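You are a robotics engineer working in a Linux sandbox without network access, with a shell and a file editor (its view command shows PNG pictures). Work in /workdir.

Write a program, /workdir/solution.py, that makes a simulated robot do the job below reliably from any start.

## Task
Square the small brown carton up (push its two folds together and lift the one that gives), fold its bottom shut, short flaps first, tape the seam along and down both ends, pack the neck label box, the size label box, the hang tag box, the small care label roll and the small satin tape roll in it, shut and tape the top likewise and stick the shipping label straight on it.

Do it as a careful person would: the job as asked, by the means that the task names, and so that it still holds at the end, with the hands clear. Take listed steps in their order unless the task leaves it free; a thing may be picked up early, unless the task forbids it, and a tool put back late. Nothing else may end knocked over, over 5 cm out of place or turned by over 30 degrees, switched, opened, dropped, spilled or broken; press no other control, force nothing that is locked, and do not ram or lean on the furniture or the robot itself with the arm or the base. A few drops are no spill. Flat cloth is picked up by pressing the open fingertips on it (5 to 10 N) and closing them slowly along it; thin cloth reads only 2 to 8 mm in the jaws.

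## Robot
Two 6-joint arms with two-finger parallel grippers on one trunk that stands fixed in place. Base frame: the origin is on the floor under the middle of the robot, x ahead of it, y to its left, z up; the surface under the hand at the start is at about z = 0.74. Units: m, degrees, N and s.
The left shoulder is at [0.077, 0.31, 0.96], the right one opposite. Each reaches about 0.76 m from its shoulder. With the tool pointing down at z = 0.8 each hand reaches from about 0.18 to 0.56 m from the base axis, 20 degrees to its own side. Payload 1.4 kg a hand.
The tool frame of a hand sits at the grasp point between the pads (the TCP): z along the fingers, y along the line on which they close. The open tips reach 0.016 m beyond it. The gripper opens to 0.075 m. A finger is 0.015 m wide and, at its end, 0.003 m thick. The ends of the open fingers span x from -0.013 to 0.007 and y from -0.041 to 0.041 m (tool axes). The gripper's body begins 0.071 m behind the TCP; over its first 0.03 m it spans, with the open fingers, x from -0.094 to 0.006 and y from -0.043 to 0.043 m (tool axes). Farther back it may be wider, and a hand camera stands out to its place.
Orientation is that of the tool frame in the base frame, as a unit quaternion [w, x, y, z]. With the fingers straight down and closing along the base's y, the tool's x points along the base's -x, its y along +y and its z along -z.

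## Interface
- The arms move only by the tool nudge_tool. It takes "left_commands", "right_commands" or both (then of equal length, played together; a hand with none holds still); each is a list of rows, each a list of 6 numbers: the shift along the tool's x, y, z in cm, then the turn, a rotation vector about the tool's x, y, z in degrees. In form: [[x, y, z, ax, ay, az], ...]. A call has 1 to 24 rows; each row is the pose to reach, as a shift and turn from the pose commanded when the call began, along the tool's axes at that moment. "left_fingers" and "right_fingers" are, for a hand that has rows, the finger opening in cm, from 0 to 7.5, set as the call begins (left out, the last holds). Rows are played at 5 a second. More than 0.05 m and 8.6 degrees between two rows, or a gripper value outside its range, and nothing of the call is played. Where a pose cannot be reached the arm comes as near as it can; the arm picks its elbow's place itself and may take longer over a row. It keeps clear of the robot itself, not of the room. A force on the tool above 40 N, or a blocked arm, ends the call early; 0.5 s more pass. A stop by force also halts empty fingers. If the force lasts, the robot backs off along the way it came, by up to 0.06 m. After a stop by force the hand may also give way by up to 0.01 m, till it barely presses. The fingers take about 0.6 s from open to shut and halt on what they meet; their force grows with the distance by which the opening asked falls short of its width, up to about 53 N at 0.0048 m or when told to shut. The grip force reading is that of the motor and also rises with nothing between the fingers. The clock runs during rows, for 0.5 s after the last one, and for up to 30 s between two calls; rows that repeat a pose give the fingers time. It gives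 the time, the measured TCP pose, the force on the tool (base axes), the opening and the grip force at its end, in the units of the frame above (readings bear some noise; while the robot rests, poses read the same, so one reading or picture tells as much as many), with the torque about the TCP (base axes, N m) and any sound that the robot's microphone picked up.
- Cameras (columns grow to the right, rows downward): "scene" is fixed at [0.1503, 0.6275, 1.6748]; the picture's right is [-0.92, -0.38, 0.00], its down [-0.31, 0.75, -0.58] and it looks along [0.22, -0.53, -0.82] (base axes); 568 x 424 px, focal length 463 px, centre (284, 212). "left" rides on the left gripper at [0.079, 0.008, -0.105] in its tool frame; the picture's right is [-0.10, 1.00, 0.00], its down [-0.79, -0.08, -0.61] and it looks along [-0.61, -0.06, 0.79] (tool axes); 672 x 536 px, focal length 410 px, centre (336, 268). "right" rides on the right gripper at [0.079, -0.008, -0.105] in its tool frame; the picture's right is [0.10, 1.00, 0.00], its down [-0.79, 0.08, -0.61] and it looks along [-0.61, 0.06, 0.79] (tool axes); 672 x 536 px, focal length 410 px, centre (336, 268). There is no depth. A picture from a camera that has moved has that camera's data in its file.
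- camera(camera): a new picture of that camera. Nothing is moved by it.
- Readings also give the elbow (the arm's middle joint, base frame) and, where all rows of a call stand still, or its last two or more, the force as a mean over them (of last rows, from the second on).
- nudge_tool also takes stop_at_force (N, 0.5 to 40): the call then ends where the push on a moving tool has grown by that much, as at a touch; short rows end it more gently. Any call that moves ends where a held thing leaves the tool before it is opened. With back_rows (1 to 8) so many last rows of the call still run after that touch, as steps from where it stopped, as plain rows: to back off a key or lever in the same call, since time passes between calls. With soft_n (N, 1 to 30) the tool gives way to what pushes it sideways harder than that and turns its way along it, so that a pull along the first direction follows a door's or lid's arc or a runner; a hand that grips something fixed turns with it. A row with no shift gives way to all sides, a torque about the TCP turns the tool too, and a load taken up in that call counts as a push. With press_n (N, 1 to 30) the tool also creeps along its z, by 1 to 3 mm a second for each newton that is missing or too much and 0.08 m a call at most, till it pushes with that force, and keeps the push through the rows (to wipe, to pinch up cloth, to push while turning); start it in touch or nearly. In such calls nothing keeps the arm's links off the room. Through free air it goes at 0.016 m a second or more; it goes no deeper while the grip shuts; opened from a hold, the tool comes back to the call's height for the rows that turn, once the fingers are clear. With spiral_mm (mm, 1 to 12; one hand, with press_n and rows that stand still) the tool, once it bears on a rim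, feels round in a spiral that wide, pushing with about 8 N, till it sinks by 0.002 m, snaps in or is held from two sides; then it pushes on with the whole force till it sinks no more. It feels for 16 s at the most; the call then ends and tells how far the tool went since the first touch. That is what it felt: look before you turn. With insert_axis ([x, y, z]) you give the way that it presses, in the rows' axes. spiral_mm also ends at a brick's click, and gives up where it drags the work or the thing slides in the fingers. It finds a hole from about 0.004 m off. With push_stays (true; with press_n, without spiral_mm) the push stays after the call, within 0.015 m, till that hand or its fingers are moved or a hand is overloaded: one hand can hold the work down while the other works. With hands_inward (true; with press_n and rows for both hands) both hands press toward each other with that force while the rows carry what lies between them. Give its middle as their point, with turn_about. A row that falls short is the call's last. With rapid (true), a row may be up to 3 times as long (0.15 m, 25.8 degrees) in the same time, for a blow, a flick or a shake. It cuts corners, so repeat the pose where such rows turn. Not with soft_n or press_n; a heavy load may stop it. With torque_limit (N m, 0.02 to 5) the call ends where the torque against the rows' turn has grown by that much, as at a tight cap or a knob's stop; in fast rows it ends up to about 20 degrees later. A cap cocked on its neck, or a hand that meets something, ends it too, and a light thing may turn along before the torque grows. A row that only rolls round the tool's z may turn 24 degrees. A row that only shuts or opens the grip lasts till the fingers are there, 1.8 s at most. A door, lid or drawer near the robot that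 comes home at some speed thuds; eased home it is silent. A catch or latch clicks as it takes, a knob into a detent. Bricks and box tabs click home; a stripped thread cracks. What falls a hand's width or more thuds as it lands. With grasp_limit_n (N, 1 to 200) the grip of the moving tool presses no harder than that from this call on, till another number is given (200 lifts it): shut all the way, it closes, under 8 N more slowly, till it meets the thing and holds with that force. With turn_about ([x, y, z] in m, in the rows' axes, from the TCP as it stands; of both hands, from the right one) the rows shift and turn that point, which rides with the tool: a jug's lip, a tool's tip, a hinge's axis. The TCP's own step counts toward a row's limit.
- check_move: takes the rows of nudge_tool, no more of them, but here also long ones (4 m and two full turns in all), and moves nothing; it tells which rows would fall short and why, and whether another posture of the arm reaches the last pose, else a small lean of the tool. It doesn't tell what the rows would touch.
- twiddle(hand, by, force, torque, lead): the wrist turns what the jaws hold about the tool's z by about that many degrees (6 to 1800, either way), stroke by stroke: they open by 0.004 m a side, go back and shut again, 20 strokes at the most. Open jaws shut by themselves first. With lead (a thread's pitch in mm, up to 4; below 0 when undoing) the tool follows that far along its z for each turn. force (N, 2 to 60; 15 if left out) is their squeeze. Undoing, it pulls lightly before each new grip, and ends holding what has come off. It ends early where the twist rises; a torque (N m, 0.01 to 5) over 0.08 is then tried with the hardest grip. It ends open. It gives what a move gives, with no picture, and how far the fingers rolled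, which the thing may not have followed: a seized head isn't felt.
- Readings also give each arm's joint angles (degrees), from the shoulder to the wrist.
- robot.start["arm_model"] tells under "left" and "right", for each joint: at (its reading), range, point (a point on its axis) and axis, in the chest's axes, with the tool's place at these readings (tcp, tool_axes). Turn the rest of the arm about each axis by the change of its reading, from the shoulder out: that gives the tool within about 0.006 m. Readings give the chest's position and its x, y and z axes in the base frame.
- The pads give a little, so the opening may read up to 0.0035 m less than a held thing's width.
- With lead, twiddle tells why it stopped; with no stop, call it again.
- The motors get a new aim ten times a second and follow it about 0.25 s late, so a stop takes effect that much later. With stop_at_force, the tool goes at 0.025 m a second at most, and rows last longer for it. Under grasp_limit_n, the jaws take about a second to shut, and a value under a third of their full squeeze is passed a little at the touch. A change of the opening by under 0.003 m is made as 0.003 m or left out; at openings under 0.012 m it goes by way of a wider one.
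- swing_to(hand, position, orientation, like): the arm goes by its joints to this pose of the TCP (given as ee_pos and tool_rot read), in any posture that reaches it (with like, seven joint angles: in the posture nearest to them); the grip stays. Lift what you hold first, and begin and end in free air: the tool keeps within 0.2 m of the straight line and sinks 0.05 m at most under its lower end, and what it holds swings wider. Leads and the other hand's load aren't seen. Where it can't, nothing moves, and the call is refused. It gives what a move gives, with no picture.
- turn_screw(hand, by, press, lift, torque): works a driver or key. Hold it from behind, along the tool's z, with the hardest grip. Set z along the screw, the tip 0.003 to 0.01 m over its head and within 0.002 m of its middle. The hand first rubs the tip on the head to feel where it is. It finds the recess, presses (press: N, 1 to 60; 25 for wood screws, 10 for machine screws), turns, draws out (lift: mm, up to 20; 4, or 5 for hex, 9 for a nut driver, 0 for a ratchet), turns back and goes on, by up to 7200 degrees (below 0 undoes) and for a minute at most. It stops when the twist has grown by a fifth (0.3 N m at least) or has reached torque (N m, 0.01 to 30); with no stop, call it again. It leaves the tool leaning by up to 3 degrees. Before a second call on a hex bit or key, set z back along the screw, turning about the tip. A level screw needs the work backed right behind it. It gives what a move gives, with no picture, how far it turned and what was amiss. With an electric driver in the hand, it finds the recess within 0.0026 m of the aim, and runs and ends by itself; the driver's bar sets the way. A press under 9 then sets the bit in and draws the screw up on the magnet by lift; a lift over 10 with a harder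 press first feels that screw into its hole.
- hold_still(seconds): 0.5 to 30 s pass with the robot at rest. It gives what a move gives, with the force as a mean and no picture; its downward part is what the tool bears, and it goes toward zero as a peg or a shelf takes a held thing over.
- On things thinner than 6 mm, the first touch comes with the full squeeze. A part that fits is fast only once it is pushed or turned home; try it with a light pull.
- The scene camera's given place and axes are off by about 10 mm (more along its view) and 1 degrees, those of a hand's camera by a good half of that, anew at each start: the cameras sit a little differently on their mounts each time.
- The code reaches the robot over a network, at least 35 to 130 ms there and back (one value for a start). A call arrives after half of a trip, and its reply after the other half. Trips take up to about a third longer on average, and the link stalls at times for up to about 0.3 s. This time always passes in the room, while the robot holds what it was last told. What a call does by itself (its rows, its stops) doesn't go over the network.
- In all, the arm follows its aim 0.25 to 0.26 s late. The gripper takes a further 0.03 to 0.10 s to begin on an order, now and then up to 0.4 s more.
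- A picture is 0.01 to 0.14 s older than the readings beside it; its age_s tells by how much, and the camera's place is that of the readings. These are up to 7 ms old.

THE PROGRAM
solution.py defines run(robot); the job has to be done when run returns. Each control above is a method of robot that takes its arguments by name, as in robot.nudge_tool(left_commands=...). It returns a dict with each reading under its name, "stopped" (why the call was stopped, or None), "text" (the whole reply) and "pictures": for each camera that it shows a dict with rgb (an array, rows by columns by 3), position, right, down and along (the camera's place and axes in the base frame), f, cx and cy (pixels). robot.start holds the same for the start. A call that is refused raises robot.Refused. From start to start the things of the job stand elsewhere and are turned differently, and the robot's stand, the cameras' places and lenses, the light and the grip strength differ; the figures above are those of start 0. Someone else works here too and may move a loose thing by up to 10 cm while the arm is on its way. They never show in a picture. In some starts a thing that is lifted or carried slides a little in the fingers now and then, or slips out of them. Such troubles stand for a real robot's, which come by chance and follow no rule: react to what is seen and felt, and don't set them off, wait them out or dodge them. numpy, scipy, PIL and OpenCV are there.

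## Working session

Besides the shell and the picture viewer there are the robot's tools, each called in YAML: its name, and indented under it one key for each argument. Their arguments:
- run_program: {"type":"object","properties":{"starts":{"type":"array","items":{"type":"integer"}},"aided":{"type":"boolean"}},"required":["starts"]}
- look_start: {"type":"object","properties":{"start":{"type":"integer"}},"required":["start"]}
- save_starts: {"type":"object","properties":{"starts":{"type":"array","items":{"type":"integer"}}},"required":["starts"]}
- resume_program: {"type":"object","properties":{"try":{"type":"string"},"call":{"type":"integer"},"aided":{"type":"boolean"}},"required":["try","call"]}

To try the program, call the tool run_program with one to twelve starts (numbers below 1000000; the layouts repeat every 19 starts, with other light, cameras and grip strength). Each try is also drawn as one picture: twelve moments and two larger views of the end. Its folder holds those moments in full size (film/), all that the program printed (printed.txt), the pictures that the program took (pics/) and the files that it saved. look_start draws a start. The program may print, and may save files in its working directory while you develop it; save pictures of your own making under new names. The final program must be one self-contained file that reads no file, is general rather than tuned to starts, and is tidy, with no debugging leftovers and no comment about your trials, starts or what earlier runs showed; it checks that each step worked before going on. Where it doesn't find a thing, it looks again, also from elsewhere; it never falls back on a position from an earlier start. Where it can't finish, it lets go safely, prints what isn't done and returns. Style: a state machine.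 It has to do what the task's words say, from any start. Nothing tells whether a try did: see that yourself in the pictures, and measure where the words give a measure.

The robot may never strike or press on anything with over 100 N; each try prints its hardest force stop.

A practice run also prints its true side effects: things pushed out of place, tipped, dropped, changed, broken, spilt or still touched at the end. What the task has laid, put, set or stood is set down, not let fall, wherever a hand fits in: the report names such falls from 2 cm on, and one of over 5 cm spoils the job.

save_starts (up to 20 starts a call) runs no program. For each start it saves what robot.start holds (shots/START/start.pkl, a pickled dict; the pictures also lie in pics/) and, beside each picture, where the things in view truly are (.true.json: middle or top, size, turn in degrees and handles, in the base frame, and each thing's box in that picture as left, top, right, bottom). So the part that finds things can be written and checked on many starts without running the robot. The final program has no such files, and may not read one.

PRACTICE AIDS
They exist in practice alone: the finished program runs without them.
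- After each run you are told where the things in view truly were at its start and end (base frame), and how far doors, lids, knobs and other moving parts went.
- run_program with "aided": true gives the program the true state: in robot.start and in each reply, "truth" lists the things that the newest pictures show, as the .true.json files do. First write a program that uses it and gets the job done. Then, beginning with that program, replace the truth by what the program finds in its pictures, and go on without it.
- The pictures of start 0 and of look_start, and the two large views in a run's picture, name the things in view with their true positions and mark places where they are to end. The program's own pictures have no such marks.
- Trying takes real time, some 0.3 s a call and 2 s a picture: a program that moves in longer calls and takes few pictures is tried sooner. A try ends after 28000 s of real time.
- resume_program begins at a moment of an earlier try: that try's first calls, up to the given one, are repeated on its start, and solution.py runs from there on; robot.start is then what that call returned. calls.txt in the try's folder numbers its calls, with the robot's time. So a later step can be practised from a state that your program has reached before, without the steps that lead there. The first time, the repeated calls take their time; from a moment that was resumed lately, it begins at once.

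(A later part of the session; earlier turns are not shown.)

run_program:
  starts: [31,33,34,35,36,37,1,25,19,26]
  aided: true

```text
start 31: the program ran to its end; ended at 926 s after 470 calls; force stops 0; side effects: none; picture: runs/092_start31/film.png
truly, at the start (base frame, m): small brown carton middle [0.323, 0.005, 0.742], turned -70.0 degrees; neck label box middle [0.346, 0.199, 0.757], turned 178.0 degrees; small brown carton inside top [0.281, -0.01, 0.818], turned -70.0 degrees; size label box middle [0.284, 0.325, 0.755], turned 1.0 degrees; hang tag box middle [0.265, 0.418, 0.758], turned 157.0 degrees; small care label roll middle [0.53, 0.146, 0.756], turned 29.0 degrees; small satin tape roll middle [0.44, 0.352, 0.756], turned -160.0 degrees; shipping label middle [0.514, -0.286, 0.815], turned -72.0 degrees; small brown carton front bottom flap middle [0.239, -0.024, 0.742], turned to 0.0 degrees (shut 90.0, open 0.0); small brown carton left bottom flap middle [0.231, 0.01, 0.748], turned to 0.0 degrees (shut 90.0, open 0.0); small brown carton back bottom flap middle [0.289, -0.166, 0.751], turned to 0.0 degrees (shut 90.0, open 0.0); small brown carton left wall middle [0.311, 0.038, 0.748], turned to 2.0 degrees (shut 90.0, open 0.0); small brown carton back wall middle [0.373, -0.136, 0.751], turned to 178.0 degrees (shut 90.0, open 0.0); small brown carton left top flap middle [0.391, 0.067, 0.748], turned to 0.0 degrees (shut 90.0, open 0.0); small brown carton front top flap middle [0.406, 0.035, 0.742], turned to 0.0 degrees (shut 90.0, open 0.0); small brown carton back top flap middle [0.457, -0.106, 0.751], turned to 0.0 degrees (shut 90.0, open 0.0)
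truly, at the end (base frame, m): small brown carton middle [0.487, 0.04, 0.792], turned -46.0 degrees; shipping label middle [0.463, 0.013, 0.845], turned 44.0 degrees; red tape gun middle [0.453, -0.455, 0.769], turned 9.0 degrees; label feeder middle [0.545, -0.276, 0.777], turned -72.0 degrees; small brown carton back wall middle [0.381, -0.072, 0.792], turned to 92.5 degrees (shut 90.0, open 0.0); small brown carton left wall middle [0.356, 0.064, 0.792], turned to 87.5 degrees (shut 90.0, open 0.0); small brown carton left top flap middle [0.383, 0.038, 0.839], turned to 89.7 degrees (shut 90.0, open 0.0); small brown carton back top flap middle [0.408, -0.045, 0.843], turned to 90.0 degrees (shut 90.0, open 0.0); small brown carton right top flap middle [0.484, -0.069, 0.839], turned to 89.7 degrees (shut 90.0, open 0.0); small brown carton right wall middle [0.512, -0.096, 0.792], turned to 87.5 degrees (shut 90.0, open 0.0)
truly, parts that move: small brown carton front bottom flap turns from 90 (shut) to 0 (open) degrees: 0 at the start, 0 to 90.3 on the way, 90 at the end; small brown carton left bottom flap turns from 90 (shut) to 0 (open) degrees: 0 at the start, -0.3 to 106.4 on the way, 89.7 at the end; small brown carton back bottom flap turns from 90 (shut) to 0 (open) degrees: 0 at the start, -13.4 to 90.3 on the way, 90 at the end; small brown carton left wall turns from 90 (shut) to 0 (open) degrees: 2 at the start, 2 to 135 on the way, 87.5 at the end; small brown carton back wall turns from 90 (shut) to 0 (open) degrees: 178 at the start, 45 to 178 on the way, 92.5 at the end; small brown carton left top flap turns from 90 (shut) to 0 (open) degrees: 0 at the start, -1.3 to 103.3 on the way, 89.7 at the end; small brown carton front top flap turns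 from 90 (shut) to 0 (open) degrees: 0 at the start, -0.5 to 90.3 on the way, 90 at the end; small brown carton back top flap turns from 90 (shut) to 0 (open) degrees: 0 at the start, -0.1 to 90.3 on the way, 90 at the end
end 52 None 6

start 33: the program ran to its end; ended at 927 s after 473 calls; force stops 0; side effects: none; picture: runs/092_start33/film.png
truly, at the start (base frame, m): small brown carton middle [0.399, 0.006, 0.742], turned -87.0 degrees; neck label box middle [0.381, 0.353, 0.757], turned 173.0 degrees; small brown carton inside top [0.355, 0.003, 0.818], turned -87.0 degrees; size label box middle [0.625, 0.164, 0.755], turned -144.0 degrees; hang tag box middle [0.655, 0.046, 0.758], turned 31.0 degrees; small care label roll middle [0.617, 0.35, 0.756], turned -60.0 degrees; small satin tape roll middle [0.444, 0.222, 0.756], turned -117.0 degrees; shipping label middle [0.671, -0.231, 0.815], turned -107.0 degrees; small brown carton back bottom flap middle [0.319, -0.149, 0.751], turned to 0.0 degrees (shut 90.0, open 0.0); small brown carton back wall middle [0.408, -0.144, 0.751], turned to 178.0 degrees (shut 90.0, open 0.0); small brown carton front bottom flap middle [0.311, 0.001, 0.742], turned to 0.0 degrees (shut 90.0, open 0.0); small brown carton left bottom flap middle [0.313, 0.036, 0.748], turned to 0.0 degrees (shut 90.0, open 0.0); small brown carton left wall middle [0.398, 0.041, 0.748], turned to 2.0 degrees (shut 90.0, open 0.0); small brown carton back top flap middle [0.496, -0.139, 0.751], turned to 0.0 degrees (shut 90.0, open 0.0); small brown carton left top flap middle [0.482, 0.045, 0.748], turned to 0.0 degrees (shut 90.0, open 0.0); small brown carton front top flap middle [0.488, 0.011, 0.742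], turned to 0.0 degrees (shut 90.0, open 0.0)
truly, at the end (base frame, m): small brown carton middle [0.479, -0.016, 0.792], turned -84.0 degrees; shipping label middle [0.441, -0.02, 0.845], turned 7.0 degrees; red tape gun middle [0.557, -0.456, 0.769], turned 22.0 degrees; small brown carton right wall middle [0.414, -0.138, 0.792], turned to 87.5 degrees (shut 90.0, open 0.0); small brown carton right top flap middle [0.409, -0.1, 0.839], turned to 89.9 degrees (shut 90.0, open 0.0); small brown carton left wall middle [0.391, 0.084, 0.792], turned to 87.5 degrees (shut 90.0, open 0.0); small brown carton left top flap middle [0.396, 0.046, 0.839], turned to 89.9 degrees (shut 90.0, open 0.0); small brown carton back top flap middle [0.365, -0.034, 0.843], turned to 90.0 degrees (shut 90.0, open 0.0); small brown carton back wall middle [0.327, -0.038, 0.792], turned to 92.5 degrees (shut 90.0, open 0.0)
truly, parts that move: small brown carton back bottom flap turns from 90 (shut) to 0 (open) degrees: 0 at the start, -14.1 to 90.3 on the way, 90 at the end; small brown carton back wall turns from 90 (shut) to 0 (open) degrees: 178 at the start, 45 to 178 on the way, 92.5 at the end; small brown carton front bottom flap turns from 90 (shut) to 0 (open) degrees: 0 at the start, 0 to 90.3 on the way, 90 at the end; small brown carton left bottom flap turns from 90 (shut) to 0 (open) degrees: 0 at the start, -0.4 to 104.9 on the way, 89.7 at the end; small brown carton left wall turns from 90 (shut) to 0 (open) degrees: 2 at the start, 2 to 135 on the way, 87.5 at the end; small brown carton back top flap turns from 90 (shut) to 0 (open) degrees: 0 at the start, -0.4 to 90.3 on the way, 90 at the end; small brown carton left top flap turns from 90 (shut) to 0 (open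) degrees: 0 at the start, -1.1 to 107.3 on the way, 89.9 at the end; small brown carton front top flap turns from 90 (shut) to 0 (open) degrees: 0 at the start, -1.3 to 90.3 on the way, 90.2 at the end
end 52 None 6

start 34: the program ran to its end; ended at 1036 s after 542 calls; force stops 0; side effects: none; picture: runs/092_start34/film.png
truly, at the start (base frame, m): small brown carton middle [0.461, 0.053, 0.742], turned -103.0 degrees; neck label box middle [0.448, 0.319, 0.757], turned -94.0 degrees; small brown carton inside top [0.417, 0.063, 0.818], turned -103.0 degrees; size label box middle [0.476, 0.48, 0.755], turned 13.0 degrees; hang tag box middle [0.326, 0.325, 0.758], turned -5.0 degrees; small care label roll middle [0.556, 0.227, 0.756], turned -81.0 degrees; small satin tape roll middle [0.567, 0.353, 0.756], turned -72.0 degrees; shipping label middle [0.673, -0.211, 0.815], turned -105.0 degrees; small brown carton left bottom flap middle [0.386, 0.106, 0.748], turned to 0.0 degrees (shut 90.0, open 0.0); small brown carton front bottom flap middle [0.374, 0.073, 0.742], turned to 0.0 degrees (shut 90.0, open 0.0); small brown carton left wall middle [0.469, 0.087, 0.748], turned to 2.0 degrees (shut 90.0, open 0.0); red tape gun middle [0.545, -0.415, 0.769], turned -13.0 degrees; small brown carton right bottom flap middle [0.336, -0.108, 0.744], turned to -0.0 degrees (shut 90.0, open 0.0); small brown carton right wall middle [0.419, -0.128, 0.744], turned to 2.0 degrees (shut 90.0, open 0.0); small brown carton left top flap middle [0.552, 0.068, 0.748], turned to 0.0 degrees (shut 90.0, open 0.0); small brown carton back bottom flap middle [0.34, -0.073, 0.751], turned to 0.0 degrees (shut 90.0, open 0.0)
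truly, at the end (base frame, m): small brown carton middle [0.485, -0.002, 0.792], turned -68.0 degrees; shipping label middle [0.446, -0.015, 0.845], turned 23.0 degrees; red tape gun middle [0.544, -0.414, 0.769], turned -13.0 degrees; small brown carton right top flap middle [0.44, -0.101, 0.839], turned to 89.9 degrees (shut 90.0, open 0.0); small brown carton right wall middle [0.456, -0.136, 0.792], turned to 88.0 degrees (shut 90.0, open 0.0); small brown carton left wall middle [0.373, 0.071, 0.792], turned to 88.0 degrees (shut 90.0, open 0.0); small brown carton back top flap middle [0.379, -0.049, 0.843], turned to 90.0 degrees (shut 90.0, open 0.0); small brown carton back wall middle [0.344, -0.063, 0.792], turned to 92.0 degrees (shut 90.0, open 0.0); small brown carton left top flap middle [0.388, 0.036, 0.839], turned to 89.9 degrees (shut 90.0, open 0.0)
truly, parts that move: small brown carton left bottom flap turns from 90 (shut) to 0 (open) degrees: 0 at the start, -0.2 to 102.4 on the way, 89.7 at the end; small brown carton front bottom flap turns from 90 (shut) to 0 (open) degrees: 0 at the start, 0 to 90.3 on the way, 90 at the end; small brown carton left wall turns from 90 (shut) to 0 (open) degrees: 2 at the start, 2 to 135 on the way, 88 at the end; small brown carton right bottom flap turns from 90 (shut) to 0 (open) degrees: -0 at the start, -0.2 to 113 on the way, 89.7 at the end; small brown carton right wall turns from 90 (shut) to 0 (open) degrees: 2 at the start, 2 to 135 on the way, 88 at the end; small brown carton left top flap turns from 90 (shut) to 0 (open) degrees: 0 at the start, -1 to 102.6 on the way, 89.9 at the end; small brown carton back bottom flap turns from 90 (shut) to 0 (open) degrees: 0 at the start, -14.5 to 90.3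 on the way, 90 at the end; small brown carton back wall turns from 90 (shut) to 0 (open) degrees: 178 at the start, 45 to 178 on the way, 92 at the end
579 pack: the hang tag box did not go in
624 pack: the hang tag box did not go in
end 55 None 6

start 35: the program ran to its end; ended at 971 s after 499 calls; force stops 0; side effects: none; picture: runs/092_start35/film.png
truly, at the start (base frame, m): small brown carton middle [0.468, -0.025, 0.742], turned -83.0 degrees; neck label box middle [0.498, 0.177, 0.757], turned -170.0 degrees; small brown carton inside top [0.423, -0.03, 0.818], turned -83.0 degrees; size label box middle [0.685, 0.249, 0.755], turned 117.0 degrees; hang tag box middle [0.342, 0.269, 0.758], turned 54.0 degrees; small care label roll middle [0.387, 0.146, 0.756], turned -14.0 degrees; small satin tape roll middle [0.656, 0.108, 0.756], turned 9.0 degrees; shipping label middle [0.652, -0.32, 0.815], turned -63.0 degrees; small brown carton back bottom flap middle [0.397, -0.184, 0.751], turned to 0.0 degrees (shut 90.0, open 0.0); small brown carton front bottom flap middle [0.38, -0.035, 0.742], turned to 0.0 degrees (shut 90.0, open 0.0); small brown carton left bottom flap middle [0.379, 0.0, 0.748], turned to 0.0 degrees (shut 90.0, open 0.0); small brown carton right bottom flap middle [0.405, -0.219, 0.744], turned to -0.0 degrees (shut 90.0, open 0.0); small brown carton back wall middle [0.485, -0.174, 0.751], turned to 178.0 degrees (shut 90.0, open 0.0); small brown carton left wall middle [0.464, 0.01, 0.748], turned to 2.0 degrees (shut 90.0, open 0.0); small brown carton right wall middle [0.489, -0.209, 0.744], turned to 2.0 degrees (shut 90.0, open 0.0); small brown carton left top flap middle [0.548, 0.02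, 0.748], turned to 0.0 degrees (shut 90.0, open 0.0)
truly, at the end (base frame, m): small brown carton middle [0.483, 0.045, 0.792], turned -43.0 degrees; shipping label middle [0.461, 0.018, 0.845], turned 47.0 degrees; red tape gun middle [0.538, -0.492, 0.769], turned -7.0 degrees; small brown carton left wall middle [0.351, 0.063, 0.792], turned to 87.5 degrees (shut 90.0, open 0.0); small brown carton back wall middle [0.383, -0.071, 0.792], turned to 92.5 degrees (shut 90.0, open 0.0); small brown carton left top flap middle [0.38, 0.038, 0.839], turned to 89.7 degrees (shut 90.0, open 0.0); small brown carton back top flap middle [0.409, -0.043, 0.843], turned to 89.9 degrees (shut 90.0, open 0.0); small brown carton right top flap middle [0.486, -0.064, 0.839], turned to 89.7 degrees (shut 90.0, open 0.0); small brown carton right wall middle [0.515, -0.089, 0.792], turned to 87.5 degrees (shut 90.0, open 0.0)
truly, parts that move: small brown carton back bottom flap turns from 90 (shut) to 0 (open) degrees: 0 at the start, -13.7 to 90.3 on the way, 90 at the end; small brown carton front bottom flap turns from 90 (shut) to 0 (open) degrees: 0 at the start, 0 to 90.3 on the way, 90 at the end; small brown carton left bottom flap turns from 90 (shut) to 0 (open) degrees: 0 at the start, -0.8 to 107.2 on the way, 89.7 at the end; small brown carton right bottom flap turns from 90 (shut) to 0 (open) degrees: -0 at the start, -0.6 to 114.3 on the way, 89.7 at the end; small brown carton back wall turns from 90 (shut) to 0 (open) degrees: 178 at the start, 45 to 178 on the way, 92.5 at the end; small brown carton left wall turns from 90 (shut) to 0 (open) degrees: 2 at the start, 2 to 135 on the way, 87.5 at the end; small brown carton right wall turns from 90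 (shut) to 0 (open) degrees: 2 at the start, 2 to 135 on the way, 87.5 at the end; small brown carton left top flap turns from 90 (shut) to 0 (open) degrees: 0 at the start, -1.5 to 105.6 on the way, 89.7 at the end
end 52 None 6

start 36: the program ran to its end; ended at 1017 s after 513 calls; force stops 0; side effects: none; picture: runs/092_start36/film.png
truly, at the start (base frame, m): small brown carton middle [0.385, 0.005, 0.742], turned -64.0 degrees; neck label box middle [0.358, 0.337, 0.757], turned -123.0 degrees; small brown carton inside top [0.345, -0.015, 0.818], turned -64.0 degrees; size label box middle [0.223, 0.212, 0.755], turned -110.0 degrees; hang tag box middle [0.329, 0.198, 0.758], turned -53.0 degrees; small care label roll middle [0.574, 0.1, 0.756], turned -126.0 degrees; small satin tape roll middle [0.436, 0.225, 0.756], turned -14.0 degrees; shipping label middle [0.522, -0.364, 0.815], turned -112.0 degrees; small brown carton left wall middle [0.37, 0.037, 0.748], turned to 2.0 degrees (shut 90.0, open 0.0); small brown carton front bottom flap middle [0.305, -0.034, 0.742], turned to 0.0 degrees (shut 90.0, open 0.0); small brown carton left bottom flap middle [0.294, -0.001, 0.748], turned to 0.0 degrees (shut 90.0, open 0.0); small brown carton back bottom flap middle [0.371, -0.169, 0.751], turned to 0.0 degrees (shut 90.0, open 0.0); small brown carton left top flap middle [0.446, 0.074, 0.748], turned to 0.0 degrees (shut 90.0, open 0.0); small brown carton right bottom flap middle [0.39, -0.199, 0.744], turned to -0.0 degrees (shut 90.0, open 0.0); small brown carton front top flap middle [0.465, 0.044, 0.742], turned to 0.0 degrees (shut 90.0, open 0.0); small brown carton back wall middle [0.451, -0.13, 0.751],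 turned to 178.0 degrees (shut 90.0, open 0.0)
truly, at the end (base frame, m): small brown carton middle [0.472, 0.003, 0.792], turned -68.0 degrees; shipping label middle [0.44, -0.018, 0.845], turned 22.0 degrees; red tape gun middle [0.401, -0.579, 0.769], turned 15.0 degrees; label feeder middle [0.553, -0.376, 0.777], turned -111.0 degrees; small brown carton right top flap middle [0.428, -0.097, 0.839], turned to 90.0 degrees (shut 90.0, open 0.0); small brown carton right wall middle [0.444, -0.132, 0.792], turned to 87.5 degrees (shut 90.0, open 0.0); small brown carton left wall middle [0.36, 0.076, 0.792], turned to 87.5 degrees (shut 90.0, open 0.0); small brown carton back top flap middle [0.367, -0.045, 0.843], turned to 90.0 degrees (shut 90.0, open 0.0); small brown carton back wall middle [0.332, -0.06, 0.792], turned to 92.5 degrees (shut 90.0, open 0.0); small brown carton left top flap middle [0.376, 0.041, 0.839], turned to 90.0 degrees (shut 90.0, open 0.0)
truly, parts that move: small brown carton left wall turns from 90 (shut) to 0 (open) degrees: 2 at the start, 2 to 135 on the way, 87.5 at the end; small brown carton front bottom flap turns from 90 (shut) to 0 (open) degrees: 0 at the start, 0 to 90.3 on the way, 90 at the end; small brown carton left bottom flap turns from 90 (shut) to 0 (open) degrees: 0 at the start, -0.2 to 105.3 on the way, 89.7 at the end; small brown carton back bottom flap turns from 90 (shut) to 0 (open) degrees: 0 at the start, -13.9 to 90.3 on the way, 90 at the end; small brown carton left top flap turns from 90 (shut) to 0 (open) degrees: 0 at the start, -1.3 to 105.2 on the way, 90 at the end; small brown carton right bottom flap turns from 90 (shut) to 0 (open) degrees: -0 at the start, -0.8 to 115.9 on the way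, 89.7 at the end; small brown carton front top flap turns from 90 (shut) to 0 (open) degrees: 0 at the start, -1.6 to 90.3 on the way, 90.3 at the end; small brown carton back wall turns from 90 (shut) to 0 (open) degrees: 178 at the start, 45 to 178 on the way, 92.5 at the end
90 clear_space: the hang tag box is not where it was
end 54 None 6

start 37: the program ran to its end; ended at 965 s after 490 calls; force stops 0; side effects: none; picture: runs/092_start37/film.png
truly, at the start (base frame, m): small brown carton middle [0.331, 0.002, 0.742], turned -96.0 degrees; neck label box middle [0.385, 0.38, 0.757], turned 164.0 degrees; small brown carton inside top [0.286, 0.006, 0.818], turned -96.0 degrees; size label box middle [0.411, 0.23, 0.755], turned 143.0 degrees; hang tag box middle [0.237, 0.204, 0.758], turned -70.0 degrees; small care label roll middle [0.558, 0.418, 0.756], turned -103.0 degrees; small satin tape roll middle [0.525, 0.324, 0.756], turned 172.0 degrees; shipping label middle [0.507, -0.265, 0.815], turned -68.0 degrees; small brown carton front bottom flap middle [0.242, 0.011, 0.742], turned to 0.0 degrees (shut 90.0, open 0.0); small brown carton back bottom flap middle [0.226, -0.138, 0.751], turned to 0.0 degrees (shut 90.0, open 0.0); small brown carton left bottom flap middle [0.25, 0.046, 0.748], turned to 0.0 degrees (shut 90.0, open 0.0); small brown carton back wall middle [0.315, -0.147, 0.751], turned to 178.0 degrees (shut 90.0, open 0.0); small brown carton left wall middle [0.335, 0.037, 0.748], turned to 2.0 degrees (shut 90.0, open 0.0); small brown carton right bottom flap middle [0.227, -0.173, 0.744], turned to -0.0 degrees (shut 90.0, open 0.0); small brown carton right wall middle [0.311, -0.183, 0.744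], turned to 2.0 degrees (shut 90.0, open 0.0); small brown carton front top flap middle [0.419, -0.008, 0.742], turned to 0.0 degrees (shut 90.0, open 0.0)
truly, at the end (base frame, m): small brown carton middle [0.485, 0.038, 0.792], turned -43.0 degrees; shipping label middle [0.452, 0.01, 0.846], turned 46.0 degrees; red tape gun middle [0.424, -0.455, 0.769], turned 12.0 degrees; label feeder middle [0.538, -0.253, 0.777], turned -68.0 degrees; small brown carton back wall middle [0.384, -0.078, 0.792], turned to 92.3 degrees (shut 90.0, open 0.0); small brown carton back top flap middle [0.411, -0.05, 0.843], turned to 89.9 degrees (shut 90.0, open 0.0); small brown carton left wall middle [0.353, 0.057, 0.792], turned to 87.7 degrees (shut 90.0, open 0.0); small brown carton left top flap middle [0.382, 0.032, 0.839], turned to 89.7 degrees (shut 90.0, open 0.0); small brown carton right top flap middle [0.488, -0.071, 0.839], turned to 89.7 degrees (shut 90.0, open 0.0); small brown carton right wall middle [0.516, -0.097, 0.792], turned to 87.7 degrees (shut 90.0, open 0.0)
truly, parts that move: small brown carton front bottom flap turns from 90 (shut) to 0 (open) degrees: 0 at the start, 0 to 90.3 on the way, 90 at the end; small brown carton back bottom flap turns from 90 (shut) to 0 (open) degrees: 0 at the start, -14.4 to 90.3 on the way, 90 at the end; small brown carton left bottom flap turns from 90 (shut) to 0 (open) degrees: 0 at the start, -0.2 to 105.1 on the way, 89.7 at the end; small brown carton back wall turns from 90 (shut) to 0 (open) degrees: 178 at the start, 45 to 178 on the way, 92.3 at the end; small brown carton left wall turns from 90 (shut) to 0 (open) degrees: 2 at the start, 2 to 135 on the way, 87.7 at the end; small brown carton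 right bottom flap turns from 90 (shut) to 0 (open) degrees: -0 at the start, -1.1 to 116.7 on the way, 89.7 at the end; small brown carton right wall turns from 90 (shut) to 0 (open) degrees: 2 at the start, 2 to 135 on the way, 87.7 at the end; small brown carton front top flap turns from 90 (shut) to 0 (open) degrees: 0 at the start, -2 to 90.3 on the way, 88.9 at the end
end 51 None 6

start 1: the program ran to its end; ended at 1253 s after 643 calls; force stops 0; side effects: none; picture: runs/092_start1/film.png
truly, at the start (base frame, m): small brown carton middle [0.26, -0.195, 0.742], turned -116.0 degrees; neck label box middle [0.318, 0.024, 0.757], turned 42.0 degrees; small brown carton inside top [0.219, -0.175, 0.818], turned -116.0 degrees; size label box middle [0.423, 0.1, 0.755], turned 9.0 degrees; hang tag box middle [0.432, -0.31, 0.758], turned -178.0 degrees; small care label roll middle [0.555, -0.107, 0.756], turned -15.0 degrees; small satin tape roll middle [0.511, -0.24, 0.756], turned -67.0 degrees; shipping label middle [0.194, -0.531, 0.815], turned -156.0 degrees; small brown carton back top flap middle [0.275, -0.368, 0.751], turned to 0.0 degrees (shut 90.0, open 0.0); small brown carton back wall middle [0.195, -0.33, 0.751], turned to 178.0 degrees (shut 90.0, open 0.0); label feeder middle [0.208, -0.561, 0.777], turned -156.0 degrees; small brown carton left bottom flap middle [0.198, -0.126, 0.748], turned to 0.0 degrees (shut 90.0, open 0.0); small brown carton left wall middle [0.275, -0.163, 0.748], turned to 2.0 degrees (shut 90.0, open 0.0); small brown carton front bottom flap middle [0.18, -0.156, 0.742], turned to 0.0 degrees (shut 90.0, open 0.0); small brown carton front top flap middle [0.34, -0.233, 0.742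], turned to 0.0 degrees (shut 90.0, open 0.0); small brown carton back bottom flap middle [0.115, -0.291, 0.751], turned to 0.0 degrees (shut 90.0, open 0.0)
truly, at the end (base frame, m): small brown carton middle [0.478, -0.055, 0.792], turned -115.0 degrees; shipping label middle [0.437, -0.031, 0.845], turned -24.0 degrees; label feeder middle [0.208, -0.561, 0.777], turned -156.0 degrees; leaflet middle [0.574, -0.438, 0.873], turned -132.0 degrees; small brown carton right wall middle [0.36, -0.128, 0.792], turned to 87.4 degrees (shut 90.0, open 0.0); small brown carton right top flap middle [0.375, -0.093, 0.839], turned to 89.7 degrees (shut 90.0, open 0.0); small brown carton left wall middle [0.454, 0.075, 0.792], turned to 87.4 degrees (shut 90.0, open 0.0); small brown carton left top flap middle [0.439, 0.04, 0.839], turned to 89.7 degrees (shut 90.0, open 0.0); small brown carton front top flap middle [0.443, -0.039, 0.843], turned to 89.8 degrees (shut 90.0, open 0.0); red tape gun middle [-0.014, -0.633, 0.769], turned -62.0 degrees; small brown carton back top flap middle [0.371, -0.013, 0.843], turned to 89.9 degrees (shut 90.0, open 0.0)
truly, parts that move: small brown carton back top flap turns from 90 (shut) to 0 (open) degrees: 0 at the start, 0 to 90.3 on the way, 89.9 at the end; small brown carton back wall turns from 90 (shut) to 0 (open) degrees: 178 at the start, 45 to 178 on the way, 92.6 at the end; small brown carton left bottom flap turns from 90 (shut) to 0 (open) degrees: 0 at the start, -0.3 to 108.6 on the way, 89.7 at the end; small brown carton left wall turns from 90 (shut) to 0 (open) degrees: 2 at the start, 2 to 135 on the way, 87.4 at the end; small brown carton front bottom flap turns from 90 (shut) to 0 (open) degrees: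 0 at the start, 0 to 90.3 on the way, 90 at the end; small brown carton front top flap turns from 90 (shut) to 0 (open) degrees: 0 at the start, -0.6 to 90.3 on the way, 89.8 at the end; small brown carton back bottom flap turns from 90 (shut) to 0 (open) degrees: 0 at the start, -12.9 to 90.3 on the way, 90 at the end; small brown carton left top flap turns from 90 (shut) to 0 (open) degrees: 0 at the start, -1.3 to 104.9 on the way, 89.7 at the end
136 clear_space: the hang tag box is not where it was
177 there is no better place for the satin tape roll yet
649 pack: a move was stopped (stopped in row 4 (left hand): the held thing left the tool; the commanded pose is now the measured one)
826 pack: the satin tape roll is not where it was
end 63 None 6

start 25: the program ran to its end; ended at 1031 s after 559 calls; force stops 0; side effects: none; picture: runs/092_start25/film.png
truly, at the start (base frame, m): small brown carton middle [0.339, 0.009, 0.742], turned -123.0 degrees; neck label box middle [0.41, 0.203, 0.757], turned -78.0 degrees; small brown carton inside top [0.302, 0.033, 0.818], turned -123.0 degrees; size label box middle [0.212, 0.432, 0.755], turned -60.0 degrees; hang tag box middle [0.426, 0.453, 0.758], turned -14.0 degrees; small care label roll middle [0.389, 0.332, 0.756], turned -14.0 degrees; small satin tape roll middle [0.252, 0.277, 0.756], turned 135.0 degrees; shipping label middle [0.502, -0.223, 0.815], turned -92.0 degrees; small brown carton front bottom flap middle [0.265, 0.057, 0.742], turned to 0.0 degrees (shut 90.0, open 0.0); small brown carton back bottom flap middle [0.183, -0.069, 0.751], turned to 0.0 degrees (shut 90.0, open 0.0); small brown carton left bottom flap middle [0.287, 0.084, 0.748], turned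 to 0.0 degrees (shut 90.0, open 0.0); small brown carton back wall middle [0.258, -0.117, 0.751], turned to 178.0 degrees (shut 90.0, open 0.0); small brown carton left wall middle [0.359, 0.038, 0.748], turned to 2.0 degrees (shut 90.0, open 0.0); small brown carton front top flap middle [0.414, -0.04, 0.742], turned to 0.0 degrees (shut 90.0, open 0.0); small brown carton left top flap middle [0.43, -0.008, 0.748], turned to 0.0 degrees (shut 90.0, open 0.0); small brown carton back top flap middle [0.332, -0.166, 0.751], turned to 0.0 degrees (shut 90.0, open 0.0)
truly, at the end (base frame, m): small brown carton middle [0.476, -0.008, 0.792], turned -81.0 degrees; shipping label middle [0.436, -0.012, 0.845], turned 8.0 degrees; red tape gun middle [0.339, -0.426, 0.769], turned -8.0 degrees; small brown carton right wall middle [0.418, -0.133, 0.792], turned to 88.0 degrees (shut 90.0, open 0.0); small brown carton right top flap middle [0.411, -0.095, 0.839], turned to 89.9 degrees (shut 90.0, open 0.0); label feeder middle [0.535, -0.224, 0.777], turned -92.0 degrees; small brown carton left wall middle [0.382, 0.088, 0.792], turned to 88.0 degrees (shut 90.0, open 0.0); small brown carton left top flap middle [0.39, 0.051, 0.839], turned to 89.9 degrees (shut 90.0, open 0.0); small brown carton back top flap middle [0.362, -0.031, 0.843], turned to 90.0 degrees (shut 90.0, open 0.0); small brown carton back wall middle [0.325, -0.037, 0.792], turned to 92.0 degrees (shut 90.0, open 0.0)
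truly, parts that move: small brown carton front bottom flap turns from 90 (shut) to 0 (open) degrees: 0 at the start, 0 to 90.3 on the way, 90 at the end; small brown carton back bottom flap turns from 90 (shut) to 0 (open) degrees: 0 at the start, -14.3 to 90.3 on the way, 90 at the end; small brown carton left bottom flap turns from 90 (shut) to 0 (open) degrees: 0 at the start, -1.6 to 106.6 on the way, 89.7 at the end; small brown carton back wall turns from 90 (shut) to 0 (open) degrees: 178 at the start, 45 to 178 on the way, 92 at the end; small brown carton left wall turns from 90 (shut) to 0 (open) degrees: 2 at the start, 2 to 135 on the way, 88 at the end; small brown carton front top flap turns from 90 (shut) to 0 (open) degrees: 0 at the start, -2 to 90.3 on the way, 90.2 at the end; small brown carton left top flap turns from 90 (shut) to 0 (open) degrees: 0 at the start, -1.3 to 103.6 on the way, 89.9 at the end; small brown carton back top flap turns from 90 (shut) to 0 (open) degrees: 0 at the start, -0.2 to 90.3 on the way, 90 at the end
148 square_up: the fold did not give
end 59 None 6

start 19: the program ran to its end; ended at 1165 s after 649 calls; force stops 0; side effects: none; picture: runs/092_start19/film.png
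truly, at the start (base frame, m): neck label box middle [0.6, -0.098, 0.757], turned 15.0 degrees; small brown carton inside top [0.347, -0.1, 0.818], turned -87.0 degrees; size label box middle [0.469, 0.23, 0.755], turned -1.0 degrees; hang tag box middle [0.553, 0.065, 0.758], turned -7.0 degrees; small care label roll middle [0.398, 0.107, 0.756], turned 32.0 degrees; small satin tape roll middle [0.622, 0.155, 0.756], turned -75.0 degrees; shipping label middle [0.736, -0.398, 0.815], turned -77.0 degrees; small brown carton right bottom flap middle [0.316, -0.287, 0.744], turned to -0.0 degrees (shut 90.0, open 0.0); small brown carton back bottom flap middle [0.31, -0.252, 0.751], turned to 0.0 degrees (shut 90.0, open 0.0); small brown carton right wall middle [0.401, -0.283, 0.744], turned to 2.0 degrees (shut 90.0, open 0.0); small brown carton back wall middle [0.399, -0.248, 0.751], turned to 178.0 degrees (shut 90.0, open 0.0); small brown carton right top flap middle [0.486, -0.279, 0.744], turned to -0.0 degrees (shut 90.0, open 0.0); red tape gun middle [0.553, -0.574, 0.769], turned -13.0 degrees; small brown carton back top flap middle [0.488, -0.243, 0.751], turned to 0.0 degrees (shut 90.0, open 0.0)
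truly, at the end (base frame, m): small brown carton middle [0.491, 0.038, 0.792], turned -42.0 degrees; shipping label middle [0.736, -0.398, 0.815], turned -77.0 degrees; small brown carton left top flap middle [0.386, 0.03, 0.839], turned to 90.0 degrees (shut 90.0, open 0.0); small brown carton back top flap middle [0.416, -0.049, 0.843], turned to 90.3 degrees (shut 90.0, open 0.0); small brown carton front top flap middle [0.466, 0.01, 0.843], turned to 90.2 degrees (shut 90.0, open 0.0); small brown carton left wall middle [0.357, 0.055, 0.792], turned to 89.0 degrees (shut 90.0, open 0.0); small brown carton back wall middle [0.39, -0.078, 0.792], turned to 91.0 degrees (shut 90.0, open 0.0); small brown carton right top flap middle [0.495, -0.069, 0.839], turned to 90.0 degrees (shut 90.0, open 0.0); small brown carton right wall middle [0.524, -0.094, 0.792], turned to 89.0 degrees (shut 90.0, open 0.0); red tape gun middle [0.644, -0.384, 0.769], turned 93.0 degrees; label feeder middle [0.768, -0.391, 0.777], turned -77.0 degrees
truly, parts that move: small brown carton right bottom flap turns from 90 (shut) to 0 (open) degrees: -0 at the start, -0.1 to 118.2 on the way, 89.7 at the end; small brown carton back bottom flap turns from 90 (shut) to 0 (open) degrees: 0 at the start, -14 to 90.3 on the way, 90 at the end; small brown carton right wall turns from 90 (shut) to 0 (open) degrees: 2 at the start, 2 to 135 on the way, 89 at the end; small brown carton back wall turns from 90 (shut) to 0 (open) degrees: 178 at the start, 45 to 178 on the way, 91 at the end; small brown carton right top flap turns from 90 (shut) to 0 (open) degrees: -0 at the start, -0.4 to 109.8 on the way, 90 at the end; small brown carton back top flap turns from 90 (shut) to 0 (open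) degrees: 0 at the start, -0.6 to 90.3 on the way, 90.3 at the end; small brown carton front bottom flap turns from 90 (shut) to 0 (open) degrees: 0 at the start, 0 to 90.3 on the way, 90 at the end; small brown carton left wall turns from 90 (shut) to 0 (open) degrees: 2 at the start, 2 to 135 on the way, 89 at the end
116 clear_space: a move was stopped (out of reach)
143 clear_space: the neck label box is not where it was
604 pack: a move was stopped (stopped in row 5 (left hand): the held thing left the tool; the commanded pose is now the measured one)
676 pack: the hang tag box is not where it was
989 run_tape: the tape broke on the way
1079 run_tape: a move was stopped (stopped in row 12 (right hand): the held thing left the tool; the commanded pose is now the measured one)
1103 start_tape: the right hand cannot reach a pose
1124 start_tape: the right hand cannot reach a pose
1141 start_tape: the right hand cannot reach a pose
1162 start_tape: the right hand cannot reach a pose
end 69 review_flaps 3

start 26: the program ran to its end; ended at 967 s after 499 calls; force stops 0; side effects: none; picture: runs/092_start26/film.png
truly, at the start (base frame, m): small brown carton middle [0.335, -0.003, 0.742], turned -87.0 degrees; neck label box middle [0.322, 0.181, 0.757], turned -19.0 degrees; small brown carton inside top [0.29, -0.006, 0.818], turned -87.0 degrees; size label box middle [0.365, 0.431, 0.755], turned -167.0 degrees; hang tag box middle [0.584, 0.002, 0.758], turned -90.0 degrees; small care label roll middle [0.416, 0.265, 0.756], turned -94.0 degrees; small satin tape roll middle [0.654, 0.303, 0.756], turned -13.0 degrees; shipping label middle [0.668, -0.317, 0.815], turned -88.0 degrees; small brown carton back wall middle [0.343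, -0.153, 0.751], turned to 178.0 degrees (shut 90.0, open 0.0); small brown carton back bottom flap middle [0.254, -0.158, 0.751], turned to 0.0 degrees (shut 90.0, open 0.0); small brown carton back top flap middle [0.431, -0.148, 0.751], turned to 0.0 degrees (shut 90.0, open 0.0); small brown carton front bottom flap middle [0.246, -0.008, 0.742], turned to 0.0 degrees (shut 90.0, open 0.0); small brown carton left wall middle [0.333, 0.032, 0.748], turned to 2.0 degrees (shut 90.0, open 0.0); small brown carton left bottom flap middle [0.248, 0.027, 0.748], turned to 0.0 degrees (shut 90.0, open 0.0); small brown carton front top flap middle [0.423, 0.001, 0.742], turned to 0.0 degrees (shut 90.0, open 0.0); small brown carton left top flap middle [0.418, 0.036, 0.748], turned to 0.0 degrees (shut 90.0, open 0.0)
truly, at the end (base frame, m): small brown carton middle [0.497, 0.03, 0.792], turned -44.0 degrees; shipping label middle [0.463, 0.0, 0.845], turned 47.0 degrees; red tape gun middle [0.435, -0.448, 0.769], turned 11.0 degrees; small brown carton back wall middle [0.396, -0.086, 0.792], turned to 92.5 degrees (shut 90.0, open 0.0); small brown carton back top flap middle [0.422, -0.058, 0.843], turned to 90.0 degrees (shut 90.0, open 0.0); small brown carton left wall middle [0.365, 0.049, 0.792], turned to 87.5 degrees (shut 90.0, open 0.0); small brown carton right top flap middle [0.499, -0.08, 0.839], turned to 89.9 degrees (shut 90.0, open 0.0); small brown carton left top flap middle [0.394, 0.024, 0.839], turned to 89.9 degrees (shut 90.0, open 0.0); small brown carton right wall middle [0.527, -0.105, 0.792], turned to 87.5 degrees (shut 90.0, open 0.0)
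truly, parts that move: small brown carton back wall turns from 90 (shut) to 0 (open) degrees: 178 at the start, 45 to 178 on the way, 92.5 at the end; small brown carton back bottom flap turns from 90 (shut) to 0 (open) degrees: 0 at the start, -14.8 to 90.3 on the way, 90 at the end; small brown carton back top flap turns from 90 (shut) to 0 (open) degrees: 0 at the start, -0.1 to 90.3 on the way, 90 at the end; small brown carton front bottom flap turns from 90 (shut) to 0 (open) degrees: 0 at the start, 0 to 90.3 on the way, 90 at the end; small brown carton left wall turns from 90 (shut) to 0 (open) degrees: 2 at the start, 2 to 135 on the way, 87.5 at the end; small brown carton left bottom flap turns from 90 (shut) to 0 (open) degrees: 0 at the start, -0.7 to 106.9 on the way, 89.7 at the end; small brown carton front top flap turns from 90 (shut) to 0 (open) degrees: 0 at the start, -2.1 to 90.3 on the way, 90.3 at the end; small brown carton left top flap turns from 90 (shut) to 0 (open) degrees: 0 at the start, -1.2 to 103.3 on the way, 89.9 at the end
end 53 None 6
```

```bash
cd /workdir; cat dev/l.sh dev/t.sh; grep -n "STATE" runs/092_start19/log.txt | tail -22
```

```text
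#!/bin/bash
# dev/l.sh RUN_K [width]: whole log, short
r=$(echo $1 | sed 's/_/_start/')
sed 's/ tilt 0//; s/ w0.0//g; s/\/sight\/inspect\/shoot\/travel//; s/  */ /g; s/:\[[0-9]*\]//; s/ [rblf]-\?[01]\b//g' /workdir/runs/$r/log.txt | cut -c1-${2:-130}
#!/bin/bash
# dev/t.sh RUN_K from to [width]: part of a log
r=$(echo $1 | sed 's/_/_start/')
awk -v a=$2 -v b=$3 '$1>=a && $1<=b' /workdir/runs/$r/log.txt | sed 's/ tilt 0//; s/ w0.0//g; s/\/sight\/inspect\/shoot\/travel//; s/  */ /g; s/:\[[0-9]*\]//' | cut -c1-${4:-130}; echo
421:464   827 STATE 48 fold_short_flaps
435:480   871 STATE 49 fold_far_flap
447:492   895 STATE 50 fold_near_flap
457:502   918 STATE 51 start_tape
471:518   945 STATE 52 run_tape
499:539   993 STATE 53 review_flaps
507:549  1003 STATE 54 hold_down
511:553  1014 STATE 55 start_tape
525:569  1040 STATE 56 run_tape
550:588  1083 STATE 57 review_flaps
558:591  1088 STATE 58 hold_down
562:595  1100 STATE 59 start_tape
570:600  1107 STATE 60 review_flaps
578:610  1116 STATE 61 hold_down
582:613  1121 STATE 62 start_tape
589:618  1128 STATE 63 review_flaps
597:623  1132 STATE 64 hold_down
601:626  1138 STATE 65 start_tape
608:631  1145 STATE 66 review_flaps
616:641  1153 STATE 67 hold_down
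620:644  1158 STATE 68 start_tape
627:649  1165 STATE 69 review_flaps
```

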